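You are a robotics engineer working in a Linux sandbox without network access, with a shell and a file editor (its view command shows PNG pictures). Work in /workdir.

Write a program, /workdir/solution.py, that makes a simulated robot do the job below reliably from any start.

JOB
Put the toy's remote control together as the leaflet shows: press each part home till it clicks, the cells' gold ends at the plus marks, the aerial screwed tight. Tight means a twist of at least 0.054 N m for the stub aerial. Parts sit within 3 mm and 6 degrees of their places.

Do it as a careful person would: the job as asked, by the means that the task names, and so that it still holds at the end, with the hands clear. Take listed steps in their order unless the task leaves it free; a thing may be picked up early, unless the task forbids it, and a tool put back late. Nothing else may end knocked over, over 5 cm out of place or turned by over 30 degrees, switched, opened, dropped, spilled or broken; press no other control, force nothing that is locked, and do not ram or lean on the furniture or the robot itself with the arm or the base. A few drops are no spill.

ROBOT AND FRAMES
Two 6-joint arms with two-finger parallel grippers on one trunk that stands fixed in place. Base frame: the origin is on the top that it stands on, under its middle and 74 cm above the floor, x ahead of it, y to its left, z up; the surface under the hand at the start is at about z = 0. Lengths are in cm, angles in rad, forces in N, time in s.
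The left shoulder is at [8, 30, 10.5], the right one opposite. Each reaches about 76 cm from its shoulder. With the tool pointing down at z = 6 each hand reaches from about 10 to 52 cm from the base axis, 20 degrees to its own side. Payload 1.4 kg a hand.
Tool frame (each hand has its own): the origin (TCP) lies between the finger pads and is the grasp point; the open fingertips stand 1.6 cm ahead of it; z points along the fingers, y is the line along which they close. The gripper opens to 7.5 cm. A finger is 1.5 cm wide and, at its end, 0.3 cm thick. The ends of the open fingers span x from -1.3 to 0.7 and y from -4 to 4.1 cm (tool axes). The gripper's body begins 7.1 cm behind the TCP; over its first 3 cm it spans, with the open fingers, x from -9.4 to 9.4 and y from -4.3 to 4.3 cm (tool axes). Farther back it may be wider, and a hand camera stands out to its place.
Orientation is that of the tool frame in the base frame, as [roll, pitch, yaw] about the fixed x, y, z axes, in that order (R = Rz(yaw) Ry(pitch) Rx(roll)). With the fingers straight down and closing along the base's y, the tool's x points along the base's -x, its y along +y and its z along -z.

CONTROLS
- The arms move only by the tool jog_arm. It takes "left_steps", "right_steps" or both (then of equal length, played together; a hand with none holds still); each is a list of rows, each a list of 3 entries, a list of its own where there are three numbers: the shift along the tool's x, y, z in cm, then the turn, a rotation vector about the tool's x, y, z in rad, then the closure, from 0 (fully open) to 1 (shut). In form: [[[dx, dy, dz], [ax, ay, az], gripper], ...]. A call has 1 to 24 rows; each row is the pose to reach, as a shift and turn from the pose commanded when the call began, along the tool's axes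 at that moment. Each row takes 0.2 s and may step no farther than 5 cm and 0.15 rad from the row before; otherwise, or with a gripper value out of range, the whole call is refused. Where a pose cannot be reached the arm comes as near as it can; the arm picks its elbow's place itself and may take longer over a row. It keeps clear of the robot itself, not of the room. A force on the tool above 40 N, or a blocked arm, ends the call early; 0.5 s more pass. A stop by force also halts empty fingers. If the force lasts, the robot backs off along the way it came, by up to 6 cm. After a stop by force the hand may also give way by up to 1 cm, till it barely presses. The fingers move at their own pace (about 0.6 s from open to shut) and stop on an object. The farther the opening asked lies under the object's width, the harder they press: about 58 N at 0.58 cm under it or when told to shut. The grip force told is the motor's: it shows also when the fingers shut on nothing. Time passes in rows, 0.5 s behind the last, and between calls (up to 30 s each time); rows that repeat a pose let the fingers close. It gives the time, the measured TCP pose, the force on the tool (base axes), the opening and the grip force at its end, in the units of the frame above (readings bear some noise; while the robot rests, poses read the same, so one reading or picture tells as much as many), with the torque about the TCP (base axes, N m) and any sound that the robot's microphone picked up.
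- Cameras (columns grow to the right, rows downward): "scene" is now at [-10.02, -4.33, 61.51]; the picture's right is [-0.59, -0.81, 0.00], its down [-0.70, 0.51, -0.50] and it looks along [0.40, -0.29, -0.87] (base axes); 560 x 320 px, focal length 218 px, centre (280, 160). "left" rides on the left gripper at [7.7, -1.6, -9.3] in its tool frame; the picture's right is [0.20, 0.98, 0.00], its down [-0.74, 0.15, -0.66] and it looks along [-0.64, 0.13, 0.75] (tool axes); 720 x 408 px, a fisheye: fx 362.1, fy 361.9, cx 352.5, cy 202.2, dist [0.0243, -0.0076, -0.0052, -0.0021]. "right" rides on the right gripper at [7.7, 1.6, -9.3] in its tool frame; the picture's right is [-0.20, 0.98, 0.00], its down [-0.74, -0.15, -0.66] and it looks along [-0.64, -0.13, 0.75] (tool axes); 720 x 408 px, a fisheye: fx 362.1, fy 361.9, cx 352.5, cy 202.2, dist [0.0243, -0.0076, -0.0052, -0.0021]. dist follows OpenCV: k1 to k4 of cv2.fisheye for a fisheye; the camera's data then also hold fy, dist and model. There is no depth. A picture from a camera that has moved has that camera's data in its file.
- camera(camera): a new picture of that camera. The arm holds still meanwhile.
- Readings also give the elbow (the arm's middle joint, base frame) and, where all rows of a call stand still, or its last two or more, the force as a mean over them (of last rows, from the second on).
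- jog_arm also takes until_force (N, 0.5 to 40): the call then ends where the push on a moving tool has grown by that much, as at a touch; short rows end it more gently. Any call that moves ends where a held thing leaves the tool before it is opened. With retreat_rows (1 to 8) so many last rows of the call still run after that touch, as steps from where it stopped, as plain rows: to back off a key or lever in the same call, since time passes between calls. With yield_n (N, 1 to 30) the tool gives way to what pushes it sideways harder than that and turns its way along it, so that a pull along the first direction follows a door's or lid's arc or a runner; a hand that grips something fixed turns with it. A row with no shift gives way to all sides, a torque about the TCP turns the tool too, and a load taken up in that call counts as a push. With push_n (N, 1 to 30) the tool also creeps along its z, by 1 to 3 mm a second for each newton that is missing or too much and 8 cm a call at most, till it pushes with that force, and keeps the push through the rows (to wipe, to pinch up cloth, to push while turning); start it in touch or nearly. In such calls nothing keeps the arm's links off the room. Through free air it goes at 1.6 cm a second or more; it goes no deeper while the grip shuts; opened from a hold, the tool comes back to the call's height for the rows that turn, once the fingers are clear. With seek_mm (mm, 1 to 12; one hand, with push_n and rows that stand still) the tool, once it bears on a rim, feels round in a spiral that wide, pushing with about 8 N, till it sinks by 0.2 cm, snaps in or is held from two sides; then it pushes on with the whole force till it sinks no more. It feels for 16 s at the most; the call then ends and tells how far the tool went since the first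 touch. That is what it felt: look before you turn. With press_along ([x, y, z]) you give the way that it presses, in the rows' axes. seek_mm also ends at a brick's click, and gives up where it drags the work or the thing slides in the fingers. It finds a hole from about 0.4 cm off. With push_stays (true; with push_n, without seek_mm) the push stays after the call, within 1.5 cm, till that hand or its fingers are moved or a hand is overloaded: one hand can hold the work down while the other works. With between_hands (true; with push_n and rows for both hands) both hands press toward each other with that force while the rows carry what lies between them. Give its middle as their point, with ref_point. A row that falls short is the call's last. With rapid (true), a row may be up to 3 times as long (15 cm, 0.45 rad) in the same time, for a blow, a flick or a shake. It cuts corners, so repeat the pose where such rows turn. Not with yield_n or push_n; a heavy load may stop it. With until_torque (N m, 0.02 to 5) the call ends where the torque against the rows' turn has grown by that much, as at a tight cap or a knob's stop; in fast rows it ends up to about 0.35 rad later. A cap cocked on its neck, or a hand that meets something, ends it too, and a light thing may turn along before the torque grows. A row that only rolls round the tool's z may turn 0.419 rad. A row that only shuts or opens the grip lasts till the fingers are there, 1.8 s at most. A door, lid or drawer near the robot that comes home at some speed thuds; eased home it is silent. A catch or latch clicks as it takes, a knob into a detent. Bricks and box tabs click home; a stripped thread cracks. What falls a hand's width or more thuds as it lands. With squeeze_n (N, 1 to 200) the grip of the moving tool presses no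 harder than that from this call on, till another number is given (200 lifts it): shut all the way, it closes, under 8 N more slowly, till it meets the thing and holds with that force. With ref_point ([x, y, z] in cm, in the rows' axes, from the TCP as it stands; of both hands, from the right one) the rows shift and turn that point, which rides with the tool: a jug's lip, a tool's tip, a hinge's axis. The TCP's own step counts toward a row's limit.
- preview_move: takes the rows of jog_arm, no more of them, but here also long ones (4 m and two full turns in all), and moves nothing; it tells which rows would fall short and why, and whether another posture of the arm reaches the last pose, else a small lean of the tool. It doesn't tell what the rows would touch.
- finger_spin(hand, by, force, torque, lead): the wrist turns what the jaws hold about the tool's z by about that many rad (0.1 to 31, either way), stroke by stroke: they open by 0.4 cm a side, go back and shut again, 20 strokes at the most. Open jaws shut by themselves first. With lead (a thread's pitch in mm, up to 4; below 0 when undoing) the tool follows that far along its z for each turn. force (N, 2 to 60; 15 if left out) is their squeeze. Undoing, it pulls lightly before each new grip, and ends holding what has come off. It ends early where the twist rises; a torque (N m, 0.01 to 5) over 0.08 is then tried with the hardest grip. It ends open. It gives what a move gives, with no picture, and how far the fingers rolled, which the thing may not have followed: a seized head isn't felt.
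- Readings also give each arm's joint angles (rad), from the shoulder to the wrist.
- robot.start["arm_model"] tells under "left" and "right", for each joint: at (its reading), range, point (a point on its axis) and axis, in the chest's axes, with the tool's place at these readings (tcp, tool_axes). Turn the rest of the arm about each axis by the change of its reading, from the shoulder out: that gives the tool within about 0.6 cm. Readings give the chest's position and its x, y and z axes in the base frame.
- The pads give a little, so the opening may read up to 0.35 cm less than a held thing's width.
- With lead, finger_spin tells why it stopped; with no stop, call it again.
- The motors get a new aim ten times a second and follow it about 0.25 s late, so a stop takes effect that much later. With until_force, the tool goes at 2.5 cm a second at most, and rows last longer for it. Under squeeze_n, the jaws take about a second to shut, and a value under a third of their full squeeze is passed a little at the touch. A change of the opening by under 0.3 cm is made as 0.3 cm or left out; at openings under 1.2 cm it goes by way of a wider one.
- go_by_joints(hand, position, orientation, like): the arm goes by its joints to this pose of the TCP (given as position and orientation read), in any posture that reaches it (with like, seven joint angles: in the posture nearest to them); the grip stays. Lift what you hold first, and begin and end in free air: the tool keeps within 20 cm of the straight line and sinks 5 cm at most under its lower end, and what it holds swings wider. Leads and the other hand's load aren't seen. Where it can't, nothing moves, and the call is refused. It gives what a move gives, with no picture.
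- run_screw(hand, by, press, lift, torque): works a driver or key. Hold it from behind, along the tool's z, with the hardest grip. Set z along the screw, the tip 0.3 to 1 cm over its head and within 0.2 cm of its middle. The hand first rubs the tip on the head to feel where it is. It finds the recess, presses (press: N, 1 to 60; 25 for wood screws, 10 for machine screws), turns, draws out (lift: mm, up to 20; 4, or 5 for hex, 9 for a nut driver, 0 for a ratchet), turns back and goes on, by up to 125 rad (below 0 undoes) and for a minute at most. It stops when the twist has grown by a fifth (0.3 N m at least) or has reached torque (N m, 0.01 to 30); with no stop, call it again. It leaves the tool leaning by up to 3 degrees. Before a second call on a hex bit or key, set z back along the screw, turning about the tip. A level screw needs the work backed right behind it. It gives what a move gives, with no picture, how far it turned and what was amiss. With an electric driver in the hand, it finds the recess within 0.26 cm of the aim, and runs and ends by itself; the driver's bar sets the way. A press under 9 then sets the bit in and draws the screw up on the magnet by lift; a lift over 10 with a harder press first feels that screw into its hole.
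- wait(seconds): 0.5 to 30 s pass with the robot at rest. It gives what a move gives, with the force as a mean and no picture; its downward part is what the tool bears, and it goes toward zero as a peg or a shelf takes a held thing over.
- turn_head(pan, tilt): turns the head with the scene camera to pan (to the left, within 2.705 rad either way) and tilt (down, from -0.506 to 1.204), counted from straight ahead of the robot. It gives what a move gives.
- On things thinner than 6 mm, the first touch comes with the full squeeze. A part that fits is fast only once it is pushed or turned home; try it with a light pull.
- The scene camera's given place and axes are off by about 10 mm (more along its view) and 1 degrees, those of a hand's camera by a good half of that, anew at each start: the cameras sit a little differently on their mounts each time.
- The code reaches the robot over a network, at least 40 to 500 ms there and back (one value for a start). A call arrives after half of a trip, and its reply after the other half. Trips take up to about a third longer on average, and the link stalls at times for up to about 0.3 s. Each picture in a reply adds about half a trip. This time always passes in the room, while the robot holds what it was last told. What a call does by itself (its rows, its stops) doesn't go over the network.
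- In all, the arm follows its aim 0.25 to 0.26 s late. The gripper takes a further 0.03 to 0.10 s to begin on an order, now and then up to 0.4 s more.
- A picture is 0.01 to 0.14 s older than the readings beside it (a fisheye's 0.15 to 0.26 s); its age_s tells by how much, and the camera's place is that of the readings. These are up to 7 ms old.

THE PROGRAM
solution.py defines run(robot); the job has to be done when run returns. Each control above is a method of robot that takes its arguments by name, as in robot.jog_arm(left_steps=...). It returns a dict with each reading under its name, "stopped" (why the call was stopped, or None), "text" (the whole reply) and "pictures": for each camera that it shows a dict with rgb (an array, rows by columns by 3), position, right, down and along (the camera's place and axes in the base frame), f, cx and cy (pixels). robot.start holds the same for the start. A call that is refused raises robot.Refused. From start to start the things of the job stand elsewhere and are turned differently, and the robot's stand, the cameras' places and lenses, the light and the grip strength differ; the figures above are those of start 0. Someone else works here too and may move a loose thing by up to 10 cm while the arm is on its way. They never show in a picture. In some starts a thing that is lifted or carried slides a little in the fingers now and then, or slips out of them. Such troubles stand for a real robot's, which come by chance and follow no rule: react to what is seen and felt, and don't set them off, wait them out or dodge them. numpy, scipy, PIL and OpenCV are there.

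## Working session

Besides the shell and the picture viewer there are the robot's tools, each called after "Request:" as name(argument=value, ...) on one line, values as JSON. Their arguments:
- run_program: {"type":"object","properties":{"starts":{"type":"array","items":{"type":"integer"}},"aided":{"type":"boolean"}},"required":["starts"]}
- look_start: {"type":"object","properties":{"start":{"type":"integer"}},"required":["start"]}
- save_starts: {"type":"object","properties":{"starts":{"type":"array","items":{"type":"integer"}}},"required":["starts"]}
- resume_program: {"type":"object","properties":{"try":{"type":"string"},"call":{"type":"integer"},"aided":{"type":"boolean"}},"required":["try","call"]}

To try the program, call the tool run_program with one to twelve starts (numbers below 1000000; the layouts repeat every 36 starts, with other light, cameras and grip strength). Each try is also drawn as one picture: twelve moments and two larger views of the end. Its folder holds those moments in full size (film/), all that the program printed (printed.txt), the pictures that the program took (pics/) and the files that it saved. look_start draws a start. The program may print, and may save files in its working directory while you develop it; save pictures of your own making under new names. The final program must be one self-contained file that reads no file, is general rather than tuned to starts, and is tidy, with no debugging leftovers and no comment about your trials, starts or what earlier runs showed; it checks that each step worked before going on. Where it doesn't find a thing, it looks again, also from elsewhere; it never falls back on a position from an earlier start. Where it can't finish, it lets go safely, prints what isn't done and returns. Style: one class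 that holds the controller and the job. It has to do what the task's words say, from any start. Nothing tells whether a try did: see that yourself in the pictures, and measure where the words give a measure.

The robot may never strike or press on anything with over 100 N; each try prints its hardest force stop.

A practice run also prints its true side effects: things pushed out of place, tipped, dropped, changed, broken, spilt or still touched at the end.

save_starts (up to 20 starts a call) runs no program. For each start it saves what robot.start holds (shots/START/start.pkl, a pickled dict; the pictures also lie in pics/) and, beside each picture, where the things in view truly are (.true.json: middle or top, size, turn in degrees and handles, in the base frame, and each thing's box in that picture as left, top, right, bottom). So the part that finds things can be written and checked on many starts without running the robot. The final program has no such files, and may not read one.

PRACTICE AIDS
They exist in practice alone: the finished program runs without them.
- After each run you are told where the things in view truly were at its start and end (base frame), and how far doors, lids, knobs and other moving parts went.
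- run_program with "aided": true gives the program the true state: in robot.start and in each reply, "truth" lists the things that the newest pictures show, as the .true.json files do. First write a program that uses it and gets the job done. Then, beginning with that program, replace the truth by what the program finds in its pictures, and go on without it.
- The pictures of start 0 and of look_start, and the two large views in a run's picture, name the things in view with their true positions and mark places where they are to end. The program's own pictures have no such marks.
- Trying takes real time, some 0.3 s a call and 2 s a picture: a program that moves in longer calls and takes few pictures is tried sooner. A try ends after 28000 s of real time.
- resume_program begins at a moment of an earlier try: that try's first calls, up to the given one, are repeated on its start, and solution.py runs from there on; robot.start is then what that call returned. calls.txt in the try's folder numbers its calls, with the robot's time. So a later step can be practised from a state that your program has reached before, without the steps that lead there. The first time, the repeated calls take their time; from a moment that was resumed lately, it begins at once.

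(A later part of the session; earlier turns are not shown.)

Request:
run_program(starts=[132,133,134,135,136,137,138,139,140,141,142,143], aided=true)

```text
start 132: the program ran to its end; ended at 1443 s after 920 calls; force stops 0; side effects: none; picture: runs/047_start132/film.png
truly, at the start (base frame, cm): remote control case middle [23.4, -31.8, 1.7], turned -154.0 degrees; horn button middle [28.3, -68.8, 0.9], turned 158.0 degrees; battery cell middle [30.8, -8.2, 0.7], turned 165.0 degrees; battery cell middle [13.3, -10.9, 1.3], turned 86.0 degrees; circuit board middle [20.8, -9.3, 2.0], turned -89.0 degrees; lever switch middle [20.1, -22.5, 1.0], turned 66.0 degrees; lever switch middle [40.1, -52.1, 1.0], turned 59.0 degrees; radio module middle [18.8, -66.2, 0.5], turned 73.0 degrees; face cover middle [16.2, -45.4, 0.7], turned -147.0 degrees; lever knob middle [37.8, -28.1, 0.6], turned 172.0 degrees; lever knob middle [27.0, -17.7, 0.6], turned 38.0 degrees; stub aerial middle [14.7, -16.2, 4.2], turned -89.0 degrees; battery cover middle [37.8, -17.6, 0.6], turned -101.0 degrees; remote control leaflet middle [60.1, -28.0, 13.3], turned -86.0 degrees; core pin holder middle [31.0, 51.5, 1.0], turned -90.0 degrees; parts rest middle [17.6, -10.4, 0.8], turned -89.0 degrees
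truly, at the end (base frame, cm): remote control case middle [28.3, 4.2, 1.7], turned -41.0 degrees; horn button middle [29.0, 5.0, 2.2], turned -104.0 degrees; battery cell middle [24.9, 4.6, 1.4], turned -39.0 degrees; circuit board middle [29.1, 5.1, 1.7], turned -41.0 degrees; lever switch middle [32.2, 2.4, 2.7], turned -40.0 degrees; lever switch middle [26.0, 7.7, 2.7], turned 49.0 degrees; radio module middle [27.6, 6.3, 1.8], turned -41.0 degrees; face cover middle [29.1, 5.1, 1.9], turned -41.0 degrees; lever knob middle [26.0, 7.7, 3.9], turned -155.0 degrees; lever knob middle [32.2, 2.4, 3.9], turned -164.0 degrees; stub aerial middle [34.2, 0.7, 6.3], turned 7.0 degrees; battery cover middle [27.1, 2.7, 1.8], turned -41.0 degrees; parts rest middle [17.5, -10.3, 0.8], turned -89.0 degrees; core pin holder middle [31.0, 51.5, 1.0], turned -90.0 degrees; mould leaflet middle [52.4, 72.0, 13.3], turned -90.0 degrees

start 133: the program ran to its end; ended at 1589 s after 969 calls; force stops 0; side effects: none; picture: runs/047_start133/film.png
truly, at the start (base frame, cm): remote control case middle [32.3, 6.2, 1.7], turned -4.0 degrees; horn button middle [37.1, -27.5, 0.9], turned -15.0 degrees; battery cell middle [16.2, 31.4, 0.7], turned -97.0 degrees; battery cell middle [23.2, 28.0, 0.7], turned -129.0 degrees; circuit board middle [39.9, 28.1, 2.0], turned -86.0 degrees; lever switch middle [26.0, -36.6, 1.0], turned 26.0 degrees; lever switch middle [45.4, -3.3, 1.0], turned -114.0 degrees; radio module middle [16.6, -20.1, 0.5], turned 58.0 degrees; face cover middle [17.8, -0.4, 0.7], turned -85.0 degrees; lever knob middle [28.5, -1.9, 0.6], turned -68.0 degrees; lever knob middle [37.9, -17.6, 0.6], turned 11.0 degrees; stub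 aerial middle [34.2, 21.0, 4.2], turned -86.0 degrees; battery cover middle [39.4, -9.2, 0.6], turned -175.0 degrees; parts rest middle [36.8, 26.9, 0.8], turned -86.0 degrees; remote control leaflet middle [60.9, -6.9, 13.3], turned -89.0 degrees
truly, at the end (base frame, cm): remote control case middle [33.2, 7.8, 1.7], turned -17.0 degrees; horn button middle [33.5, 8.9, 2.2], turned 124.0 degrees; battery cell middle [29.9, 6.8, 1.4], turned -17.0 degrees; lever switch middle [29.6, 10.1, 2.7], turned 162.0 degrees; face cover middle [33.5, 9.0, 1.9], turned -18.0 degrees; lever knob middle [37.4, 7.7, 3.9], turned 123.0 degrees; lever knob middle [29.6, 10.2, 3.9], turned -164.0 degrees; stub aerial middle [40.0, 6.9, 6.3], turned 80.0 degrees; battery cover middle [32.6, 6.0, 1.8], turned 162.0 degrees; parts rest middle [36.8, 26.9, 0.8], turned -86.0 degrees; remote control leaflet middle [60.9, -6.9, 13.3], turned -89.0 degrees

start 134: the program ran to its end; ended at 1565 s after 821 calls; force stops 0; side effects: none; picture: runs/047_start134/film.png
truly, at the start (base frame, cm): remote control case middle [17.0, -45.0, 1.7], turned 96.0 degrees; horn button middle [30.5, -26.3, 0.9], turned 165.0 degrees; battery cell middle [27.6, -3.8, 1.3], turned -28.0 degrees; battery cell middle [10.6, 0.3, 0.7], turned 114.0 degrees; circuit board middle [37.0, -2.6, 2.0], turned -95.0 degrees; lever switch middle [13.3, -21.9, 1.0], turned -88.0 degrees; lever switch middle [43.2, -36.4, 1.0], turned 113.0 degrees; radio module middle [37.4, -35.7, 0.5], turned -3.0 degrees; face cover middle [25.6, -65.0, 0.7], turned -97.0 degrees; lever knob middle [27.5, -19.1, 0.6], turned 7.0 degrees; stub aerial middle [30.3, -8.8, 4.2], turned -95.0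 degrees; battery cover middle [23.1, -23.3, 0.6], turned 91.0 degrees; remote control leaflet middle [61.1, -22.7, 13.3], turned -89.0 degrees; core pin holder middle [31.0, 51.5, 1.0], turned -90.0 degrees; parts rest middle [33.7, -3.3, 0.8], turned -95.0 degrees; mould leaflet middle [52.4, 72.0, 13.3], turned -90.0 degrees
truly, at the end (base frame, cm): remote control case middle [20.8, -0.4, 1.7], turned -93.0 degrees; horn button middle [22.0, -0.4, 2.2], turned 126.0 degrees; battery cell middle [27.7, -3.7, 1.3], turned -28.0 degrees; battery cell middle [10.6, 0.3, 0.7], turned 114.0 degrees; lever switch middle [21.8, -4.5, 2.7], turned 88.0 degrees; lever switch middle [22.2, 3.7, 2.7], turned -93.0 degrees; face cover middle [22.0, -0.4, 1.9], turned -92.0 degrees; lever knob middle [21.8, -4.5, 3.9], turned -97.0 degrees; lever knob middle [22.2, 3.7, 3.9], turned -72.0 degrees; stub aerial middle [30.3, -8.8, 4.2], turned -95.0 degrees; battery cover middle [23.1, -23.3, 0.6], turned 91.0 degrees; parts rest middle [33.7, -3.3, 0.8], turned -95.0 degrees; remote control leaflet middle [61.1, -22.7, 13.3], turned -89.0 degrees
ENOUGH

start 135: the program ran to its end; ended at 2209 s after 1078 calls; force stops 0; side effects: none; picture: runs/047_start135/film.png
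truly, at the start (base frame, cm): remote control case middle [14.6, -8.0, 1.7], turned -157.0 degrees; horn button middle [26.0, -13.7, 0.9], turned 99.0 degrees; battery cell middle [10.5, 17.9, 0.7], turned 33.0 degrees; battery cell middle [21.8, 30.2, 0.7], turned 51.0 degrees; circuit board middle [29.2, 12.7, 2.0], turned -91.0 degrees; lever switch middle [27.3, 0.4, 1.0], turned 164.0 degrees; lever switch middle [18.9, -34.6, 1.0], turned -163.0 degrees; radio module middle [13.5, -20.3, 0.5], turned 125.0 degrees; face cover middle [15.8, -45.3, 0.7], turned -133.0 degrees; lever knob middle [31.6, -14.2, 0.6], turned 55.0 degrees; lever knob middle [23.6, -29.7, 0.6], turned -165.0 degrees; stub aerial middle [22.8, 6.1, 4.2], turned -91.0 degrees; battery cover middle [26.9, -22.0, 0.6], turned -159.0 degrees; parts rest middle [26.0, 11.8, 0.8], turned -91.0 degrees; remote control leaflet middle [56.1, -0.4, 13.3], turned -90.0 degrees; core pin holder middle [26.0, 66.5, 1.0], turned -90.0 degrees
truly, at the end (base frame, cm): remote control case middle [15.0, -7.6, 1.7], turned 27.0 degrees; horn button middle [14.4, -6.6, 2.2], turned 152.0 degrees; lever switch middle [18.1, -4.7, 2.7], turned 27.0 degrees; face cover middle [14.4, -6.5, 1.9], turned 28.0 degrees; lever knob middle [18.1, -4.7, 3.9], turned -149.0 degrees; stub aerial middle [20.4, -3.4, 6.3], turned -177.0 degrees; battery cover middle [15.8, -9.3, 1.8], turned -153.0 degrees; parts rest middle [26.0, 11.8, 0.8], turned -91.0 degrees; remote control leaflet middle [56.1, -0.4, 13.3], turned -90.0 degrees

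start 136: the program ran to its end; ended at 1736 s after 992 calls; force stops 0; side effects: none; picture: runs/047_start136/film.png
truly, at the start (base frame, cm): remote control case middle [34.7, -6.7, 1.7], turned 130.0 degrees; horn button middle [49.9, -26.0, 0.9], turned -87.0 degrees; battery cell middle [11.3, -4.7, 0.7], turned 10.0 degrees; battery cell middle [5.2, 16.5, 0.7], turned -12.0 degrees; circuit board middle [19.1, 14.4, 2.0], turned -42.0 degrees; lever switch middle [42.9, -22.8, 1.0], turned -119.0 degrees; lever switch middle [33.2, 5.0, 1.0], turned 168.0 degrees; radio module middle [13.8, -22.4, 0.5], turned -106.0 degrees; face cover middle [35.9, -47.4, 0.7], turned 75.0 degrees; lever knob middle [30.2, -13.0, 0.6], turned 127.0 degrees; stub aerial middle [20.0, 5.2, 4.2], turned -42.0 degrees; battery cover middle [51.3, -20.1, 0.6], turned -38.0 degrees; parts rest middle [17.7, 11.4, 0.8], turned -42.0 degrees; remote control leaflet middle [53.4, 13.0, 13.3], turned -44.0 degrees
truly, at the end (base frame, cm): remote control case middle [21.7, -7.9, 1.7], turned 19.0 degrees; horn button middle [21.3, -6.8, 2.2], turned 30.0 degrees; lever switch middle [17.5, -8.2, 2.7], turned -160.0 degrees; face cover middle [21.3, -6.8, 1.9], turned 19.0 degrees; lever knob middle [25.2, -5.4, 3.9], turned -174.0 degrees; lever knob middle [17.5, -8.2, 3.9], turned 179.0 degrees; stub aerial middle [27.7, -4.5, 6.3], turned 64.0 degrees; battery cover middle [22.4, -9.7, 1.8], turned 19.0 degrees; parts rest middle [17.7, 11.4, 0.8], turned -42.0 degrees; remote control leaflet middle [53.2, 12.6, 13.3], turned -43.0 degrees

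start 137: the program ran to its end; ended at 2149 s after 1011 calls; force stops 0; side effects: rc aerial is still touched; picture: runs/047_start137/film.png
truly, at the start (base frame, cm): remote control case middle [19.2, 9.8, 1.7], turned 63.0 degrees; battery cell middle [38.4, 37.0, 0.7], turned 93.0 degrees; circuit board middle [31.8, 30.7, 2.0], turned -92.0 degrees; lever switch middle [41.4, -6.2, 1.0], turned -21.0 degrees; lever switch middle [32.1, -5.0, 1.0], turned 92.0 degrees; radio module middle [36.1, -14.4, 0.5], turned -131.0 degrees; face cover middle [30.1, -26.8, 0.7], turned -175.0 degrees; lever knob middle [31.1, 16.9, 0.6], turned 87.0 degrees; lever knob middle [37.7, -33.9, 0.6], turned -93.0 degrees; stub aerial middle [25.3, 24.2, 4.2], turned -92.0 degrees; battery cover middle [35.1, 7.8, 0.6], turned 48.0 degrees; parts rest middle [28.6, 29.9, 0.8], turned -92.0 degrees; remote control leaflet middle [59.0, 7.4, 13.3], turned -93.0 degrees
truly, at the end (base frame, cm): remote control case middle [24.0, 4.7, 1.7], turned -22.0 degrees; horn button middle [24.5, 5.7, 2.2], turned 175.0 degrees; lever switch middle [20.6, 7.3, 2.7], turned -113.0 degrees; face cover middle [24.4, 5.8, 2.7], turned 158.0 degrees; lever knob middle [28.0, 4.3, 5.0], turned 21.0 degrees; lever knob middle [20.5, 7.3, 4.4], turned -101.0 degrees; stub aerial middle [30.6, 2.1, 11.2], turned -17.0 degrees; battery cover middle [36.7, 6.8, 1.2], turned 49.0 degrees; remote control leaflet middle [59.0, 7.4, 13.3], turned -93.0 degrees; parts rest middle [28.6, 29.9, 0.8], turned -93.0 degrees
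ENOUGH

start 138: the program ran to its end; ended at 1722 s after 1025 calls; force stops 0; side effects: none; picture: runs/047_start138/film.png
truly, at the start (base frame, cm): remote control case middle [31.0, -11.2, 1.7], turned -96.0 degrees; horn button middle [28.7, -26.6, 0.9], turned -50.0 degrees; battery cell middle [9.4, 13.1, 1.1], turned 27.0 degrees; battery cell middle [35.3, 19.8, 0.7], turned -150.0 degrees; circuit board middle [20.9, 10.5, 2.0], turned -79.0 degrees; lever switch middle [17.8, -14.0, 1.0], turned 175.0 degrees; radio module middle [28.9, -36.7, 0.5], turned 19.0 degrees; face cover middle [36.1, -28.9, 0.7], turned 87.0 degrees; lever knob middle [11.9, -49.6, 0.6], turned -106.0 degrees; stub aerial middle [16.1, 2.7, 4.2], turned -79.0 degrees; battery cover middle [44.9, -28.2, 0.6], turned -93.0 degrees; remote control leaflet middle [60.0, -21.2, 13.3], turned -86.0 degrees; parts rest middle [18.0, 9.0, 0.8], turned -79.0 degrees; core pin holder middle [31.0, 61.5, 1.0], turned -90.0 degrees
truly, at the end (base frame, cm): remote control case middle [18.9, -6.3, 1.7], turned -5.0 degrees; horn button middle [19.0, -5.1, 2.2], turned -34.0 degrees; battery cell middle [21.5, -8.4, 1.3], turned -5.0 degrees; battery cell middle [16.0, -7.9, 1.4], turned -4.0 degrees; lever switch middle [14.9, -4.7, 2.7], turned -6.0 degrees; lever switch middle [23.1, -5.5, 2.7], turned 175.0 degrees; face cover middle [19.0, -5.1, 1.9], turned -5.0 degrees; lever knob middle [14.9, -4.7, 3.9], turned -154.0 degrees; lever knob middle [23.1, -5.5, 3.9], turned 127.0 degrees; stub aerial middle [25.8, -5.7, 6.3], turned 12.0 degrees; battery cover middle [18.7, -8.2, 1.8], turned 175.0 degrees; parts rest middle [18.0, 9.0, 0.8], turned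 -79.0 degrees; remote control leaflet middle [60.0, -21.2, 13.3], turned -86.0 degrees

start 139: the program ran to its end; ended at 1589 s after 1044 calls; force stops 0; side effects: none; picture: runs/047_start139/film.png
truly, at the start (base frame, cm): remote control case middle [28.4, -24.7, 1.7], turned 68.0 degrees; horn button middle [44.1, -26.6, 0.9], turned -120.0 degrees; battery cell middle [36.1, -1.1, 1.3], turned -1.0 degrees; battery cell middle [34.5, 13.9, 0.7], turned -155.0 degrees; circuit board middle [41.3, 2.9, 2.0], turned -86.0 degrees; lever switch middle [39.7, -22.9, 1.0], turned -75.0 degrees; lever switch middle [38.7, -35.5, 1.0], turned -6.0 degrees; radio module middle [25.3, -45.6, 0.5], turned -41.0 degrees; face cover middle [13.6, -16.3, 0.7], turned -67.0 degrees; lever knob middle [10.7, -49.3, 0.6], turned -54.0 degrees; lever knob middle [18.6, -49.1, 0.6], turned 134.0 degrees; stub aerial middle [35.6, -4.2, 4.2], turned -86.0 degrees; battery cover middle [35.5, -57.7, 0.6], turned -175.0 degrees; remote control leaflet middle [61.0, -20.9, 13.3], turned -89.0 degrees; core pin holder middle [31.0, 51.5, 1.0], turned -90.0 degrees; parts rest middle [38.2, 1.7, 0.8], turned -86.0 degrees
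truly, at the end (base frame, cm): remote control case middle [18.6, 3.3, 1.7], turned 23.0 degrees; horn button middle [18.1, 4.3, 2.2], turned 146.0 degrees; lever switch middle [14.3, 2.7, 2.7], turned 113.0 degrees; face cover middle [18.1, 4.4, 1.9], turned 23.0 degrees; lever knob middle [14.3, 2.7, 3.9], turned -10.0 degrees; lever knob middle [21.9, 5.9, 3.9], turned 154.0 degrees; stub aerial middle [24.4, 7.0, 6.3], turned -69.0 degrees; battery cover middle [19.3, 1.5, 1.8], turned -157.0 degrees; parts rest middle [38.3, 1.7, 0.8], turned -86.0 degrees; remote control leaflet middle [61.0, -20.9, 13.3], turned -89.0 degrees

start 140: the program ran to its end; ended at 1379 s after 913 calls; force stops 0; side effects: none; picture: runs/047_start140/film.png
truly, at the start (base frame, cm): remote control case middle [22.9, -12.8, 1.7], turned 106.0 degrees; horn button middle [25.2, -24.8, 0.9], turned 128.0 degrees; battery cell middle [6.4, 7.4, 0.7], turned -58.0 degrees; battery cell middle [31.1, 21.3, 0.7], turned 132.0 degrees; circuit board middle [36.8, 6.4, 2.0], turned -105.0 degrees; lever switch middle [13.5, 0.6, 1.0], turned 11.0 degrees; lever switch middle [37.5, -11.3, 1.0], turned -139.0 degrees; face cover middle [35.9, -50.7, 0.7], turned 167.0 degrees; lever knob middle [13.4, -45.3, 0.6], turned -69.0 degrees; lever knob middle [33.6, -24.3, 0.6], turned -83.0 degrees; stub aerial middle [29.1, 1.4, 4.2], turned -105.0 degrees; battery cover middle [44.8, -21.0, 0.6], turned -113.0 degrees; parts rest middle [33.4, 6.3, 0.8], turned -105.0 degrees; remote control leaflet middle [61.2, -5.4, 13.3], turned -87.0 degrees; core pin holder middle [31.0, 61.5, 1.0], turned -90.0 degrees
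truly, at the end (base frame, cm): remote control case middle [22.0, -7.2, 1.7], turned 2.0 degrees; horn button middle [22.0, -6.0, 2.2], turned 132.0 degrees; lever switch middle [26.1, -5.9, 2.7], turned -88.0 degrees; lever switch middle [17.9, -6.2, 2.7], turned 1.0 degrees; face cover middle [22.0, -6.0, 1.9], turned 2.0 degrees; lever knob middle [17.9, -6.2, 3.9], turned -82.0 degrees; lever knob middle [26.1, -5.9, 3.9], turned -63.0 degrees; stub aerial middle [28.8, -5.8, 6.3], turned 153.0 degrees; battery cover middle [22.1, -9.1, 1.8], turned -178.0 degrees; parts rest middle [33.5, 6.3, 0.8], turned -105.0 degrees; remote control leaflet middle [61.2, -5.4, 13.3], turned -87.0 degrees

start 141: the program ran to its end; ended at 998 s after 430 calls; force stops 0; side effects: none; picture: runs/047_start141/film.png
truly, at the start (base frame, cm): remote control case middle [35.6, -0.8, 1.7], turned 19.0 degrees; horn button middle [14.1, -23.8, 0.9], turned 159.0 degrees; battery cell middle [12.7, 18.9, 0.7], turned -160.0 degrees; battery cell middle [30.2, 19.2, 1.3], turned -14.0 degrees; circuit board middle [37.6, 22.7, 2.0], turned -82.0 degrees; lever switch middle [9.5, -44.6, 1.0], turned 71.0 degrees; lever switch middle [23.5, 2.8, 1.0], turned -164.0 degrees; radio module middle [42.2, -11.0, 0.5], turned 95.0 degrees; face cover middle [30.2, -38.9, 0.7], turned -82.0 degrees; lever knob middle [29.7, -9.4, 0.6], turned -51.0 degrees; stub aerial middle [32.4, 15.1, 4.2], turned -82.0 degrees; battery cover middle [40.1, -21.4, 0.6], turned -156.0 degrees; parts rest middle [34.6, 21.3, 0.8], turned -82.0 degrees; remote control leaflet middle [60.0, -10.1, 13.3], turned -92.0 degrees; core pin holder middle [31.0, 71.5, 1.0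], turned -90.0 degrees
truly, at the end (base frame, cm): remote control case middle [14.6, 0.0, 1.7], turned -91.0 degrees; horn button middle [14.1, -23.8, 0.9], turned 159.0 degrees; battery cell middle [12.7, 18.9, 0.7], turned -160.0 degrees; battery cell middle [30.2, 19.0, 1.3], turned -14.0 degrees; circuit board middle [15.7, 0.0, 1.7], turned -91.0 degrees; lever switch middle [9.5, -44.6, 1.0], turned 71.0 degrees; lever switch middle [15.6, -4.1, 2.7], turned -92.0 degrees; radio module middle [42.2, -11.0, 0.5], turned 95.0 degrees; lever knob middle [24.4, -7.5, 0.6], turned -21.0 degrees; lever knob middle [29.7, -9.4, 0.6], turned -51.0 degrees; stub aerial middle [32.4, 15.1, 4.2], turned -82.0 degrees; battery cover middle [40.1, -21.4, 0.6], turned -156.0 degrees; parts rest middle [34.6, 21.3, 0.8], turned -82.0 degrees
ENOUGH

start 142: the program ran to its end; ended at 2014 s after 991 calls; force stops 0; side effects: rc aerial is still touched; picture: runs/047_start142/film.png
truly, at the start (base frame, cm): remote control case middle [30.2, 1.7, 1.7], turned 171.0 degrees; horn button middle [9.5, -2.3, 0.9], turned -78.0 degrees; battery cell middle [-2.8, 21.5, 0.7], turned -81.0 degrees; battery cell middle [21.5, 31.0, 0.7], turned 63.0 degrees; circuit board middle [26.1, 19.2, 2.0], turned -73.0 degrees; lever switch middle [4.0, -12.1, 1.0], turned 107.0 degrees; lever switch middle [16.3, -7.3, 1.0], turned -147.0 degrees; radio module middle [11.2, -9.9, 0.5], turned 139.0 degrees; face cover middle [18.8, -28.6, 0.7], turned 79.0 degrees; lever knob middle [6.8, -17.3, 0.6], turned -67.0 degrees; lever knob middle [36.4, 13.0, 0.6], turned -38.0 degrees; stub aerial middle [22.1, 10.9, 4.2], turned -73.0 degrees; battery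 cover middle [7.6, 10.6, 0.6], turned 84.0 degrees; parts rest middle [23.3, 17.4, 0.8], turned -73.0 degrees; remote control leaflet middle [52.9, 2.5, 13.3], turned -94.0 degrees
truly, at the end (base frame, cm): remote control case middle [20.1, -0.5, 1.7], turned -29.0 degrees; horn button middle [20.6, 0.5, 2.2], turned 7.0 degrees; battery cell middle [-2.8, 21.5, 0.7], turned -81.0 degrees; battery cell middle [21.5, 31.0, 0.7], turned 63.0 degrees; circuit board middle [20.7, 0.5, 1.7], turned -29.0 degrees; lever switch middle [17.0, 2.5, 2.7], turned -120.0 degrees; lever switch middle [24.2, -1.5, 2.7], turned -27.0 degrees; face cover middle [20.6, 0.5, 2.8], turned 151.0 degrees; lever knob middle [16.9, 2.5, 4.4], turned 148.0 degrees; lever knob middle [24.1, -1.3, 5.0], turned -30.0 degrees; stub aerial middle [26.7, -3.2, 11.5], turned -115.0 degrees; battery cover middle [7.6, 10.6, 0.6], turned 84.0 degrees; parts rest middle [23.3, 17.4, 0.8], turned -73.0 degrees; remote control leaflet middle [52.9, 2.5, 13.3], turned -94.0 degrees
ENOUGH

start 143: the program ran to its end; ended at 1919 s after 1039 calls; force stops 0; side effects: none; picture: runs/047_start143/film.png
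truly, at the start (base frame, cm): remote control case middle [29.2, 10.7, 1.7], turned -26.0 degrees; horn button middle [48.1, -21.7, 0.9], turned 38.0 degrees; battery cell middle [38.2, 30.8, 0.7], turned -154.0 degrees; battery cell middle [34.3, 42.3, 0.7], turned 133.0 degrees; circuit board middle [32.7, 30.0, 2.0], turned -90.0 degrees; lever switch middle [16.3, 3.4, 1.0], turned -141.0 degrees; lever switch middle [41.0, 0.0, 1.0], turned 100.0 degrees; radio module middle [35.7, -25.7, 0.5], turned -84.0 degrees; face cover middle [24.3, -15.2, 0.7], turned -54.0 degrees; lever knob middle [36.9, -15.2, 0.6], turned -15.0 degrees; stub aerial middle [26.5, 23.2, 4.2], turned -90.0 degrees; battery cover middle [43.0, 14.8, 0.6], turned -106.0 degrees; parts rest middle [29.5, 29.0, 0.8], turned -90.0 degrees; remote control leaflet middle [60.3, 12.3, 13.3], turned -95.0 degrees
truly, at the end (base frame, cm): remote control case middle [23.6, 12.3, 1.7], turned -32.0 degrees; horn button middle [24.2, 13.2, 2.2], turned 11.0 degrees; battery cell middle [25.0, 9.2, 1.4], turned -32.0 degrees; battery cell middle [20.2, 12.2, 1.4], turned -33.0 degrees; lever switch middle [27.7, 11.1, 2.7], turned 58.0 degrees; lever switch middle [20.8, 15.4, 2.7], turned -34.0 degrees; face cover middle [24.3, 13.3, 1.9], turned -32.0 degrees; lever knob middle [20.8, 15.4, 3.9], turned 127.0 degrees; lever knob middle [27.7, 11.0, 3.9], turned -43.0 degrees; stub aerial middle [30.0, 9.6, 6.3], turned -115.0 degrees; battery cover middle [22.6, 10.6, 2.2], turned 147.0 degrees; parts rest middle [29.5, 29.0, 0.8], turned -90.0 degrees; remote control leaflet middle [60.3, 12.3, 13.3], turned -95.0 degrees
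```

```bash
cd /workdir; cp -r src src_047; cat dev/ov.sh dev/lg.sh; dev/ov.sh 47 | cut -c1-220
```

```text
#!/bin/bash
# overview of a batch
for d in /workdir/runs/$(printf %03d $1)_start${2:-*}; do echo "== ${d##*_start}: $(grep -c . $d/printed.txt)"; awk '/^STEP/{step=$2":"$3} /TROUBLE/{c=$2; $1="";$2=""; k=step $0; if(k!=last){if(last!="")print "  ",first,last,"x" n; n=0; first=c}; last=k; n++} /SLIP|LANDED|Error/{print substr($0,1,150)} END{if(last!="")print "  ",first,last,"x" n}' $d/log.txt; done
#!/bin/sh
# lg.sh run [extra grep -v pattern] [width]
cat /workdir/runs/$(printf %03d ${1%%:*})_start${1##*:}/log.txt | cut -c1-${3:-200} | grep -v "^    [a-zA-Z~ ]*[~^]\| loc .*q0.[6-9].*[0-9]\] *\(e[0-9.]*\)\? [0-9.]*s$\| held .*q0.[5-9]\|   miss\|^cam .*True${2:+\|$2}"
== 132: 0
   SLIP module [18.11, -65.62, 4.09, 2.49, 0.95, 73.11] since grip 1.8
   LANDED [([18.7, -65.0, 0.5], [0.0, 0.9], 74.0, 0)]
   c340 9:module  the module has slipped out x1
== 133: 0
   c325 9:module  the module is not where it was x1
== 134: 1
   c73 4:settle_case  the case has been moved x1
   c207 6:switch  the case is not where it was x1
   c318 7:switch  the case is not where it was x1
   c335 7:switch  the switch has been moved x3
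   c383 7:switch  the case is not where it was x1
   c556 10:face  the case is not where it was x1
   c745 13:aerial  the aerial has been moved x8
== 135: 0
   c76 4:settle_case  the left arm finds no way x6
== 136: 0
== 137: 1
   c234 7:switch  no hand can take the switch x1
   c542 10:face  the face cover does not sit home x2
   c589 10:face  the face cover sticks in the case x1
   c736 12:knob  the knob does not go onto its pins x1
   c812 13:aerial  the case is not where it was x4
   c939 13:aerial  the aerial has been moved x1
   c963 13:aerial  the grip on the aerial failed x2
   c1011 13:aerial  the case is not where it was x1
== 138: 0
   SLIP cell [12.93, 9.88, 6.47, -1.09, -7.92, 55.72] since grip 3.2
   LANDED [([6.8, 14.4, 0.7], [-0.1, 1.5], 58.0, 6)]
   c785 14:cell  the cell has slipped out x1
   SLIP cell [36.85, 21.53, 4.73, -0.26, -2.94, -146.42] since grip 1.5
   LANDED [([36.4, 19.8, 0.7], [-0.3, 1.7], -150.0, 44)]
   c885 15:cell  the cell has slipped out x1
== 139: 0
== 140: 0
== 141: 1
   c119 3:take_stock  the lying switch is lost x1
   c323 7:switch  the lying switch is lost x1
   c356 7:switch  the lying switch is not where it was x3
   c394 7:switch  no hand can take the lying switch x3
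   c430 7:switch  the lying switch has been moved x1
== 142: 1
   c403 10:face  the case is not where it was x1
   c451 11:knob  the case is not where it was x1
   c546 12:knob  the case is not where it was x2
   c717 13:aerial  the case is not where it was x8
== 143: 0
   c945 16:battery  the battery cover does not go onto its pins x1
   SLIP battery cover [14.03, 6.09, 4.27, -1.12, 1.01, -59.69] since grip 1.8
   LANDED [([15.1, 5.9, 0.6], [0.0, 1.2], 123.0, 0)]
   c978 16:battery  the battery cover has slipped out x1
```

```bash
cd /workdir; dev/lg.sh 47:134 | awk '/^STEP 4/{p=1} p' | grep -n "" | sed -n '1,400p' | grep -i "TROUBLE\|None\|STEP\|plan\|station\|WRONG\|   at " | cut -c1-190 | head -90
```

```text
1:STEP 4 settle_case CHECKPOINT 68
2:   station c70 ((12.729959429183136), (0.0), ([18.,  0.]), (1.5707963267948966))
3:   plan c70 ('case', 'right', (0.0), (0.0), None)
4:   TROUBLE c73 the case has been moved
5:      at pick:1609 < fetch:1523 < settle_case:2055
6:   station c78 ((6.102671403264203), (3.0552115287189125e-19), ([16.,  4.]), (1.5707963267948966))
7:   plan c78 ('case', 'right', (0.4167335911582693), (6.110423057437825e-19), None)
14:STEP 5 board CHECKPOINT 106
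15: loc 109 r board q0.90 s0.78 n541 [33.91, -1.24, 1.47, -0.18, 0.23, -91.56] e3.4 WRONG 0.1s
16:   plan c109 ('board', 'right', (0.0), (0.0), None)
17: loc 112 r board q0.88 s0.78 n521 [34.05, -1.34, 1.53, -0.32, 0.3, -91.85] e3.2 WRONG 0.1s
18: loc 116 r board q0.88 s0.75 n566 [34.1, -1.38, 1.53, -0.2, 0.42, -92.09] e3.1 WRONG 0.2s
21: loc 116 r board q0.88 s0.75 n564 [34.1, -1.38, 1.54, -0.24, 0.4, -92.09] e3.1 WRONG 0.0s
29:   !! c139 None ['heard: snap']
33:STEP 6 switch CHECKPOINT 144
34:   plan c146 ('lying switch', 'right', (0.7120391844974754), (0.0), ([26., 12.]))
35:   !! c148 None ['every row is in reach']
39:   plan c169 ('lying switch', 'left', (0.0), (0.0), None)
43:   plan c189 ('switch', 'left', (0.0), (0.0), None)
48: loc 207 l case None 0.4s
49:   TROUBLE c207 the case is not where it was
50:      at compare:1683 < compare:2346 < approach:1726 < bring:2113 < fit_part:2184
53: loc 220 r case None 0.2s
54:   plan c220 ('switch', 'right', (0.0), (0.0), None)
55:   !! c222 None ['every row is in reach']
66:   !! c255 None ['heard: snap']
70:STEP 7 switch CHECKPOINT 259
71:   plan c261 ('lying switch', 'right', (0.4), (0.0), ([28., 12.]))
75:   plan c282 ('lying switch', 'left', (0.0), (0.0), None)
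79:   plan c302 ('switch', 'left', (0.0), (0.0), None)
84: loc 318 l case None 0.5s
85:   TROUBLE c318 the case is not where it was
86:      at compare:1683 < compare:2346 < approach:1726 < bring:2113 < fit_part:2184
89: loc 331 l case None 0.3s
90:   plan c331 ('switch', 'right', (0.2611796329420196), (0.0), None)
91: loc 335 r switch q0.85 s0.76 n211 [15.84, 14.7, 0.34, -0.89, 0.3, -27.45] e4.1 WRONG 0.4s
92:   TROUBLE c335 the switch has been moved
93:      at pick:1609 < fetch:1523 < bring:2110 < fit_part:2184
94:   plan c342 ('switch', 'right', (0.6000000221706584), (1.2395072671664441e-08), None)
95: loc 346 r switch q0.88 s0.64 n111 [15.96, 14.59, 0.31, -0.41, 0.79, -27.33] e4.0 WRONG 0.6s
96:   TROUBLE c346 the switch has been moved
97:      at pick:1609 < fetch:1523 < bring:2110 < fit_part:2184
98: loc 353 l case None 0.3s
99:   plan c353 ('switch', 'right', (0.6011629953525977), (0.0005134918872126429), None)
100: loc 357 r switch q0.79 s0.75 n268 [15.78, 14.53, 0.25, 0.36, 1.27, -26.89] e4.1 WRONG 0.5s
101:   TROUBLE c357 the switch has been moved
102:      at pick:1609 < fetch:1523 < bring:2110 < fit_part:2184
103:   station c364 ((0.9066131888402671), (0.9066131888402671), ([17.71,  0.27]), (-1.5679632837277058))
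104: loc 367 l case None 0.3s
105:   plan c367 ('switch', 'left', (0.796915407001747), (0.043341462330355796), None)
110: loc 383 l case None 0.5s
111:   TROUBLE c383 the case is not where it was
112:      at compare:1683 < compare:2346 < approach:1726 < bring:2113 < fit_part:2184
115:   plan c396 ('switch', 'left', (1.359507233207479), (0.04239351394370101), None)
125:   !! c421 None ['heard: snap']
129:STEP 8 button CHECKPOINT 426
130:   plan c428 ('button', 'right', (0.0), (0.0), None)
151:STEP 9 module CHECKPOINT 471
152:   plan c473 ('module', 'right', (0.0), (0.0), None)
163:   !! c503 None ['heard: snap']
167:STEP 10 face cover CHECKPOINT 507
168:   plan c510 ('face cover', 'right', (0.9065621655593643), (0.0), ([24., 16.]))
174:   plan c539 ('face cover', 'left', (0.0), (0.0), None)
179: loc 556 l case None 0.4s
180:   TROUBLE c556 the case is not where it was
181:      at compare:1683 < compare:2346 < approach:1726 < bring:2113 < fit_part:2184
184:   plan c567 ('face cover', 'left', (0.7228001733954951), (0.0), None)
196:   !! c599 None ['heard: snap']
200:STEP 11 knob CHECKPOINT 604
201:   plan c607 ('knob', 'right', (0.0), (0.0), None)
229:   !! c653 None ['heard: snap']
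233:STEP 12 knob CHECKPOINT 658
234:   plan c660 ('knob', 'right', (5.35104101094039), (0.0), ([26., 12.]))
235:   !! c662 None ['every row is in reach']
241:   plan c688 ('knob', 'left', (0.0), (0.0), None)
263:   !! c733 None ['heard: snap']
267:STEP 13 aerial CHECKPOINT 738
268:   plan c741 ('aerial', 'left', (1.9390027934427625), (1.2916752059265435), None)
269:   TROUBLE c745 the aerial has been moved
270:      at pick:1609 < fetch:1523 < bring:2110 < fit_part:2184
271:   plan c751 ('aerial', 'left', (0.7727603827254721), (0.3470859480779784), None)
272:   TROUBLE c756 the aerial has been moved
273:      at pick:1609 < fetch:1523 < bring:2110 < fit_part:2184
274: loc 762 r case None 0.3s
275:   plan c762 ('aerial', 'left', (2.399535738945506), (1.2870934673327272), None)
276:   TROUBLE c766 the aerial has been moved
277:      at pick:1609 < fetch:1523 < bring:2110 < fit_part:2184
278:   plan c772 ('aerial', 'left', (1.3292225020381507), (0.3763750524745276), None)
279:   TROUBLE c777 the aerial has been moved
280:      at pick:1609 < fetch:1523 < bring:2110 < fit_part:2184
```

```bash
cd /workdir; head -90 runs/047_start134/log.txt | cut -c1-140; grep -h "bias" runs/047_*/log.txt | cut -c1-100; sed -n '/^def solve_biases/,/^def /p' src/d_arm.py
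```

```text
STEP 0 calibrate_camera CHECKPOINT 0
DONE calibrate_camera calls 1 cpu 0 t 0 
STEP 1 calibrate_camera CHECKPOINT 1
DONE calibrate_camera calls 1 cpu 0 t 0 
STEP 2 survey CHECKPOINT 2
 loc 12 r rest q0.74 s0.51 n222 [31.95, -2.95, -0.18, -0.54, -0.53, 87.24] e1.8 0.6s
 loc 12 r battery cover q0.97 s0.91 n220 [21.96, -22.97, 0.04, -0.2, -0.4, -87.79] e1.2 0.6s
 loc 16 r rest q0.92 s0.50 n255 [31.23, -3.65, 0.0, 0.41, 0.33, 86.48] e2.5 0.0s
 loc 18 l rest q0.71 s0.61 n113 [30.79, -3.1, -0.08, 0.1, 0.31, 87.81] e2.9 0.2s
 loc 20 r rest q0.83 s0.47 n215 [30.46, -3.19, 0.42, 0.31, 0.18, 86.98] e3.2 0.1s
 loc 24 r case q0.79 s0.80 n755 [15.64, -44.62, 0.06, 0.37, 0.14, 98.86] e1.4 1.6s
 loc 24 r face cover q0.75 s0.53 n213 [25.39, -64.57, -0.09, 0.85, -0.54, -94.02] e0.5 0.6s
 loc 26 l rest q0.93 s0.56 n373 [33.95, -3.14, -0.03, -0.15, 0.04, 87.51] e0.3 0.2s
 loc 28 l rest q0.92 s0.55 n348 [34.06, -3.5, -0.06, 0.25, 0.06, 87.5] e0.4 0.0s
 loc 31 l rest q0.94 s0.55 n294 [34.4, -3.59, 0.01, -0.47, 0.49, 86.97] e0.8 0.0s
 loc 33 l rest q0.90 s0.53 n366 [34.29, -3.26, 0.06, 0.02, 0.27, 87.43] e0.6 0.0s
   bias c33 [ 0.   1.4 -1.1  0.4 -0.8 -1.1] [0.34 0.53 0.76 0.41 0.22 0.47]
 loc 35 r case q0.81 s0.79 n1053 [15.75, -44.47, 0.09, 0.36, 0.56, 98.44] e1.4 0.1s
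 loc 37 r case q0.77 s0.83 n962 [15.72, -44.58, 0.14, 0.64, 0.57, 98.58] e1.3 0.1s
 loc 40 r case q0.76 s0.79 n1015 [15.79, -44.35, 0.2, -0.02, 0.14, 98.65] e1.4 0.1s
 loc 42 r case q0.73 s0.79 n928 [15.91, -44.51, -0.02, 0.11, 0.07, 98.78] e1.2 0.1s
 loc 44 r case q0.79 s0.74 n1121 [15.51, -44.34, 0.26, 0.36, -0.04, 98.43] e1.6 0.1s
   bias c44 [ 0.7 -0.5  1.1  3.3 -2.2 -0.4] [0.46 0.32 0.24 0.16 0.17 0.34]
DONE survey calls 42 cpu 14 t 86 
STEP 3 take_stock CHECKPOINT 44
 loc 47 r rest q0.79 s0.53 n257 [30.75, -2.63, -0.04, -0.25, 0.19, 87.08] e3.0 0.1s
 loc 47 r board q0.57 s0.65 n189 [34.24, -1.74, 1.28, -0.41, 0.16, -92.13] e2.9 0.8s
 loc 47 r aerial q0.91 s0.66 n98 [27.8, -8.28, 0.55, 0.64, 0.01, -5.89] e2.5 0.4s
 loc 47 r module q0.88 s0.71 n50 [36.08, -34.87, -0.19, 0.01, -0.22, 0.25] e1.6 0.4s
 loc 47 r button q0.90 s0.78 n74 [28.79, -25.82, -0.13, -0.31, -0.56, -4.69] e1.8 0.3s
 loc 47 r cell q0.90 s0.61 n86 [7.5, 0.38, 0.24, -0.04, -0.09, 116.12] e3.1 WRONG 0.7s
 loc 47 r lying switch q0.80 s0.74 n79 [41.51, -35.18, -0.04, -0.26, 0.42, 114.92] e2.1 0.6s
 loc 47 r knob q0.91 s0.59 n71 [25.52, -18.74, -0.09, -0.0, -0.35, 0.75] e2.0 0.4s
 loc 47 r cell q0.85 s0.57 n80 [25.11, -2.95, 0.57, -0.08, 1.29, -25.2] e2.6 0.7s
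 loc 49 l aerial None 0.0s
 loc 49 l cell None 0.0s
 loc 49 l cell q0.73 s0.71 n22 [28.74, -3.87, 1.16, -0.01, -0.25, -26.64] e1.1 0.1s
 loc 49 l lying switch q0.89 s0.61 n79 [14.86, -21.78, 0.07, -0.14, 0.13, -84.76] e1.6 0.8s
 loc 51 r rest q0.97 s0.79 n174 [30.93, -2.77, 0.01, 0.82, -0.05, 87.58] e2.8 0.1s
 loc 51 r board q0.83 s0.71 n367 [34.21, -1.88, 1.41, 0.13, 0.39, -92.3] e2.9 0.1s
 loc 51 r lying switch q0.78 s0.71 n93 [41.64, -35.42, -0.02, -0.43, 0.49, 115.86] e1.9 0.1s
 loc 53 r rest q0.90 s0.67 n175 [31.06, -2.57, -0.02, 0.47, 0.3, 87.06] e2.7 0.1s
 loc 53 r board q0.62 s0.50 n146 [34.53, -1.45, 1.16, -0.66, -0.16, -93.13] e2.7 0.2s
 loc 53 r aerial q0.85 s0.62 n68 [28.26, -7.8, 0.34, 0.26, 0.8, -53.76] e2.2 0.1s
 loc 53 r cell q0.77 s0.47 n67 [8.19, 1.09, 0.4, 0.05, 0.25, 114.93] e2.5 0.1s
 loc 53 r knob q0.87 s0.58 n49 [25.56, -18.29, -0.08, -0.14, -0.03, 47.04] e2.1 0.1s
 loc 53 r cell q0.75 s0.49 n58 [25.45, -2.51, 0.78, 0.35, 5.52, -19.54] e2.5 0.1s
 loc 55 l rest q0.61 s0.57 n89 [30.61, -2.38, -0.17, -1.06, 0.27, 88.64] e3.2 0.1s
 loc 55 l board q0.84 s0.71 n309 [38.34, -2.47, 0.6, 0.49, -0.86, -94.19] e1.3 0.2s
 loc 55 l aerial q0.93 s0.66 n103 [31.43, -8.33, 0.47, -0.51, -0.68, -49.49] e1.2 0.1s
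 loc 57 r board None 0.1s
 loc 57 r module q0.91 s0.72 n67 [36.07, -34.57, -0.19, -0.16, -0.45, 0.39] e1.8 0.1s
 loc 57 r lying switch q0.83 s0.78 n112 [41.66, -34.87, 0.02, -0.64, 0.87, 114.82] e2.2 0.1s
 loc 62 r rest q0.92 s0.60 n245 [30.83, -2.39, 0.04, 0.37, -1.02, 87.9] e3.0 0.1s
 loc 62 r board q0.78 s0.72 n230 [34.12, -1.27, 1.39, 0.39, 0.48, -91.96] e3.2 WRONG 0.2s
 loc 62 r aerial None 0.1s
 loc 62 r cell q0.89 s0.50 n70 [6.93, 0.85, 0.3, -0.01, 0.15, 116.81] e3.7 WRONG 0.1s
 loc 62 r cell q0.66 s0.53 n70 [24.67, -2.44, 0.76, -0.07, 0.5, -25.93] e3.2 WRONG 0.1s
 loc 64 r rest q0.95 s0.63 n177 [30.64, -2.32, -0.13, 0.77, 0.1, 88.26] e3.2 0.1s
 loc 64 r battery cover q0.95 s0.90 n221 [21.05, -22.71, -0.07, -1.32, -0.27, -85.71] e2.1 0.2s
 loc 64 r board q0.66 s0.62 n162 [33.91, -1.38, 1.34, -0.11, -0.4, -92.23] e3.3 WRONG 0.2s
 loc 64 r aerial None 0.1s
 loc 64 r module q0.90 s0.71 n60 [36.1, -34.43, -0.11, 0.04, -0.56, 0.21] e1.8 0.1s
 loc 64 r button q0.90 s0.77 n86 [28.68, -25.35, -0.11, 0.51, -0.84, -3.64] e2.1 0.1s
 loc 64 r cell q0.93 s0.49 n69 [7.05, 1.14, 0.24, -0.03, 0.52, 116.99] e3.7 WRONG 0.2s
 loc 64 r lying switch q0.80 s0.78 n102 [41.64, -34.84, -0.01, -0.11, 0.28, 116.26] e2.2 0.1s
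 loc 64 r knob q0.91 s0.60 n68 [25.31, -18.16, -0.09, 0.34, -0.33, 43.91] e2.4 0.1s
 loc 64 r lying switch q0.82 s0.62 n133 [11.24, -21.84, 0.28, -0.41, 0.69, -85.21] e2.1 0.2s
 loc 66 l rest None 0.1s
 loc 66 l board None 0.1s
 loc 66 l aerial q0.86 s0.66 n42 [31.17, -8.41, 0.54, 0.22, 0.18, -46.15] e0.9 0.1s
 loc 66 l cell None 0.1s
 loc 66 l cell q0.84 s0.71 n68 [28.67, -3.76, 0.87, -0.05, 0.71, -27.42] e1.1 0.2s
 loc 66 l lying switch q0.74 s0.69 n81 [14.3, -21.57, 0.11, 0.17, 0.08, -85.84] e1.0 0.2s
 loc 66 l knob q0.80 s0.48 n31 [16.27, -30.02, -0.04, -0.06, 0.05, 5.64] e1.2 0.4s
 loc 68 r knob q0.94 s0.66 n113 [13.03, -30.1, 0.23, -0.66, 0.25, 2.65] e2.1 0.2s
DONE take_stock calls 24 cpu 64 t 192 
STEP 4 settle_case CHECKPOINT 68
 loc 70 r case q0.84 s0.80 n1317 [16.09, -44.41, 0.26, 0.43, 0.33, 98.92] e1.1 0.4s
   station c70 ((12.729959429183136), (0.0), ([18.,  0.]), (1.5707963267948966))
   plan c70 ('case', 'right', (0.0), (0.0), None)
 loc 73 r case q0.76 s0.72 n1270 [14.15, -52.34, 0.4, 0.24, 0.63, 95.87] e0.7 1.2s
   TROUBLE c73 the case has been moved
      at pick:1609 < fetch:1523 < settle_case:2055
 loc 76 r case q0.85 s0.79 n1227 [14.14, -52.34, 0.5, 0.49, 0.63, 95.84] e0.7 0.2s
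 loc 78 r case q0.85 s0.79 n1228 [14.18, -52.3, 0.44, 0.27, 0.65, 95.88] e0.7 0.2s
   station c78 ((6.102671403264203), (3.0552115287189125e-19), ([16.,  4.]), (1.5707963267948966))
   plan c78 ('case', 'right', (0.4167335911582693), (6.110423057437825e-19), None)
 loc 81 r case q0.92 s0.81 n1337 [14.03, -52.35, 0.5, 0.45, 0.48, 95.58] e0.8 0.2s
 loc 85 r case q0.93 s0.82 n1445 [14.0, -52.25, 0.49, 0.57, 0.25, 95.52] e0.9 0.3s
   bias c41 [-1.2  1.3 -0.5 -0.3 -0.  -1.8] [0.35 0.47 0.68 0.4  0.23 0.43]
   bias c53 [-0.5 -0.4  0.2  1.9  0.5  0. ] [0.36 0.21 0.2  0.13 0.12 0.21]
   bias c25 [-0.   0.7 -0.2  1.2 -0.6 -2. ] [0.88 0.41 0.41 0.27 0.2  0.42]
   bias c35 [ 0.4 -1.1  1.3 -0.9  0.  -4.1] [0.59 0.55 0.6  0.37 0.32 1.01]
   bias c33 [ 0.   1.4 -1.1  0.4 -0.8 -1.1] [0.34 0.53 0.76 0.41 0.22 0.47]
   bias c44 [ 0.7 -0.5  1.1  3.3 -2.2 -0.4] [0.46 0.32 0.24 0.16 0.17 0.34]
   bias c32 [-1.7 -0.7  0.1 -2.8 -0.2  0.8] [0.43 0.33 0.3  0.17 0.19 0.4 ]
   bias c43 [-1.5 -0.3  0.2  0.1 -0.7  2.6] [0.28 0.29 0.25 0.19 0.17 0.38]
   bias c31 [ 0.5 -0.4  0.8  2.1  0.4  1.6] [0.6  0.37 0.29 0.17 0.2  0.45]
   bias c42 [ 1.2  0.7 -1.4  0.2 -0.1  0.8] [0.32 0.34 0.38 0.25 0.13 0.23]
   bias c37 [ 0.   0.9  0.3  3.  -3.4  0.9] [1.98 0.45 0.37 0.23 0.19 0.94]
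   bias c47 [-1.1  0.3  1.4  5.3 -1.3 -0.2] [0.86 0.55 0.45 0.27 0.3  0.86]
   bias c28 [ 0.8 -0.   0.1 -0.8 -1.9  0.2] [0.45 0.39 0.33 0.25 0.22 0.56]
   bias c38 [ 0.7  0.2 -1.  -2.3 -1.4  4.1] [0.29 0.31 0.33 0.21 0.15 0.24]
   bias c33 [-1.7  2.3 -2.3 -1.  -0.3  0.1] [0.26 0.47 0.72 0.45 0.18 0.24]
   bias c44 [-1.4  0.1 -0.1  1.5  0.5 -0.7] [0.39 0.29 0.25 0.18 0.18 0.35]
   bias c32 [ 0.2  0.1 -0.4  0.   0.5  3.6] [0.26 0.46 0.54 0.29 0.17 0.36]
   bias c43 [ 0.4 -0.  -0.7 -0.9 -1.1 -1.9] [0.34 0.26 0.24 0.16 0.15 0.28]
   bias c30 [ 0.1  0.2 -0.4  1.8 -1.6  1.5] [0.32 0.45 0.46 0.24 0.19 0.37]
   bias c41 [ 2.3 -0.2 -0.1 -0.6  3.6  0.5] [0.28 0.25 0.29 0.18 0.13 0.2 ]
   bias c32 [ 0.4 -0.4  0.7  0.9  1.3 -1.2] [0.39 0.27 0.23 0.16 0.15 0.33]
   bias c41 [ 0.5 -0.3  0.5  0.5  0.2 -1.5] [0.22 0.44 0.59 0.38 0.15 0.33]
   bias c25 [-0.3 -0.4  0.4  0.2  0.1  0.7] [0.95 0.52 0.5  0.25 0.21 0.96]
   bias c36 [-0.  -0.3  0.6  2.8  2.9 -0.7] [0.53 0.4  0.32 0.2  0.17 0.73]
def solve_biases(arms, sightings):
    """Fits the arms' joint offsets to the sightings of parts that lie flat; gives their covariance."""
    groups = sorted({s.group for s in sightings})
    size = 12 + 3 * len(groups)
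    lying = {}
    for _ in range(3):
        H = np.diag(np.r_[np.full(12, 0.035 ** -2), np.full(size - 12, 1e-3)])
        pull = np.r_[np.concatenate([arms[h].bias for h in HANDS]) * 0.035 ** -2, np.zeros(size - 12)]
        for s in reversed(sightings):
            joints = s.joints + arms[s.hand].bias
            seen = forward(arms[s.hand], joints) @ s.in_tool
            rest = lying.setdefault(s.group, flat(*seen[:2, 3], s.height, yaw_of(seen)))
            miss = offset(rest, seen)
            J = np.zeros((6, size))
            first = 6 * HANDS.index(s.hand)
            J[:, first:first + 6] = np.kron(np.eye(2), rest[:3, :3].T) @ jacobian(arms[s.hand], joints, seen[:3, 3])
            J[[0, 1, 5], 12 + 3 * groups.index(s.group) + np.arange(3)] = -1
            weight = s.information / (1 + miss @ s.information @ miss / 30)
            H += J.T @ weight @ J
            pull += J.T @ weight @ miss
        step = -np.linalg.solve(H, pull)
        for k, hand in enumerate(HANDS):
            arms[hand].bias = arms[hand].bias + step[6 * k:6 * k + 6]
        for group, (x, y, yaw) in zip(groups, step[12:].reshape(-1, 3)):
            lying[group] = lying[group] @ flat(x, y, 0, yaw)
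    return np.linalg.inv(H)[:12, :12]
```

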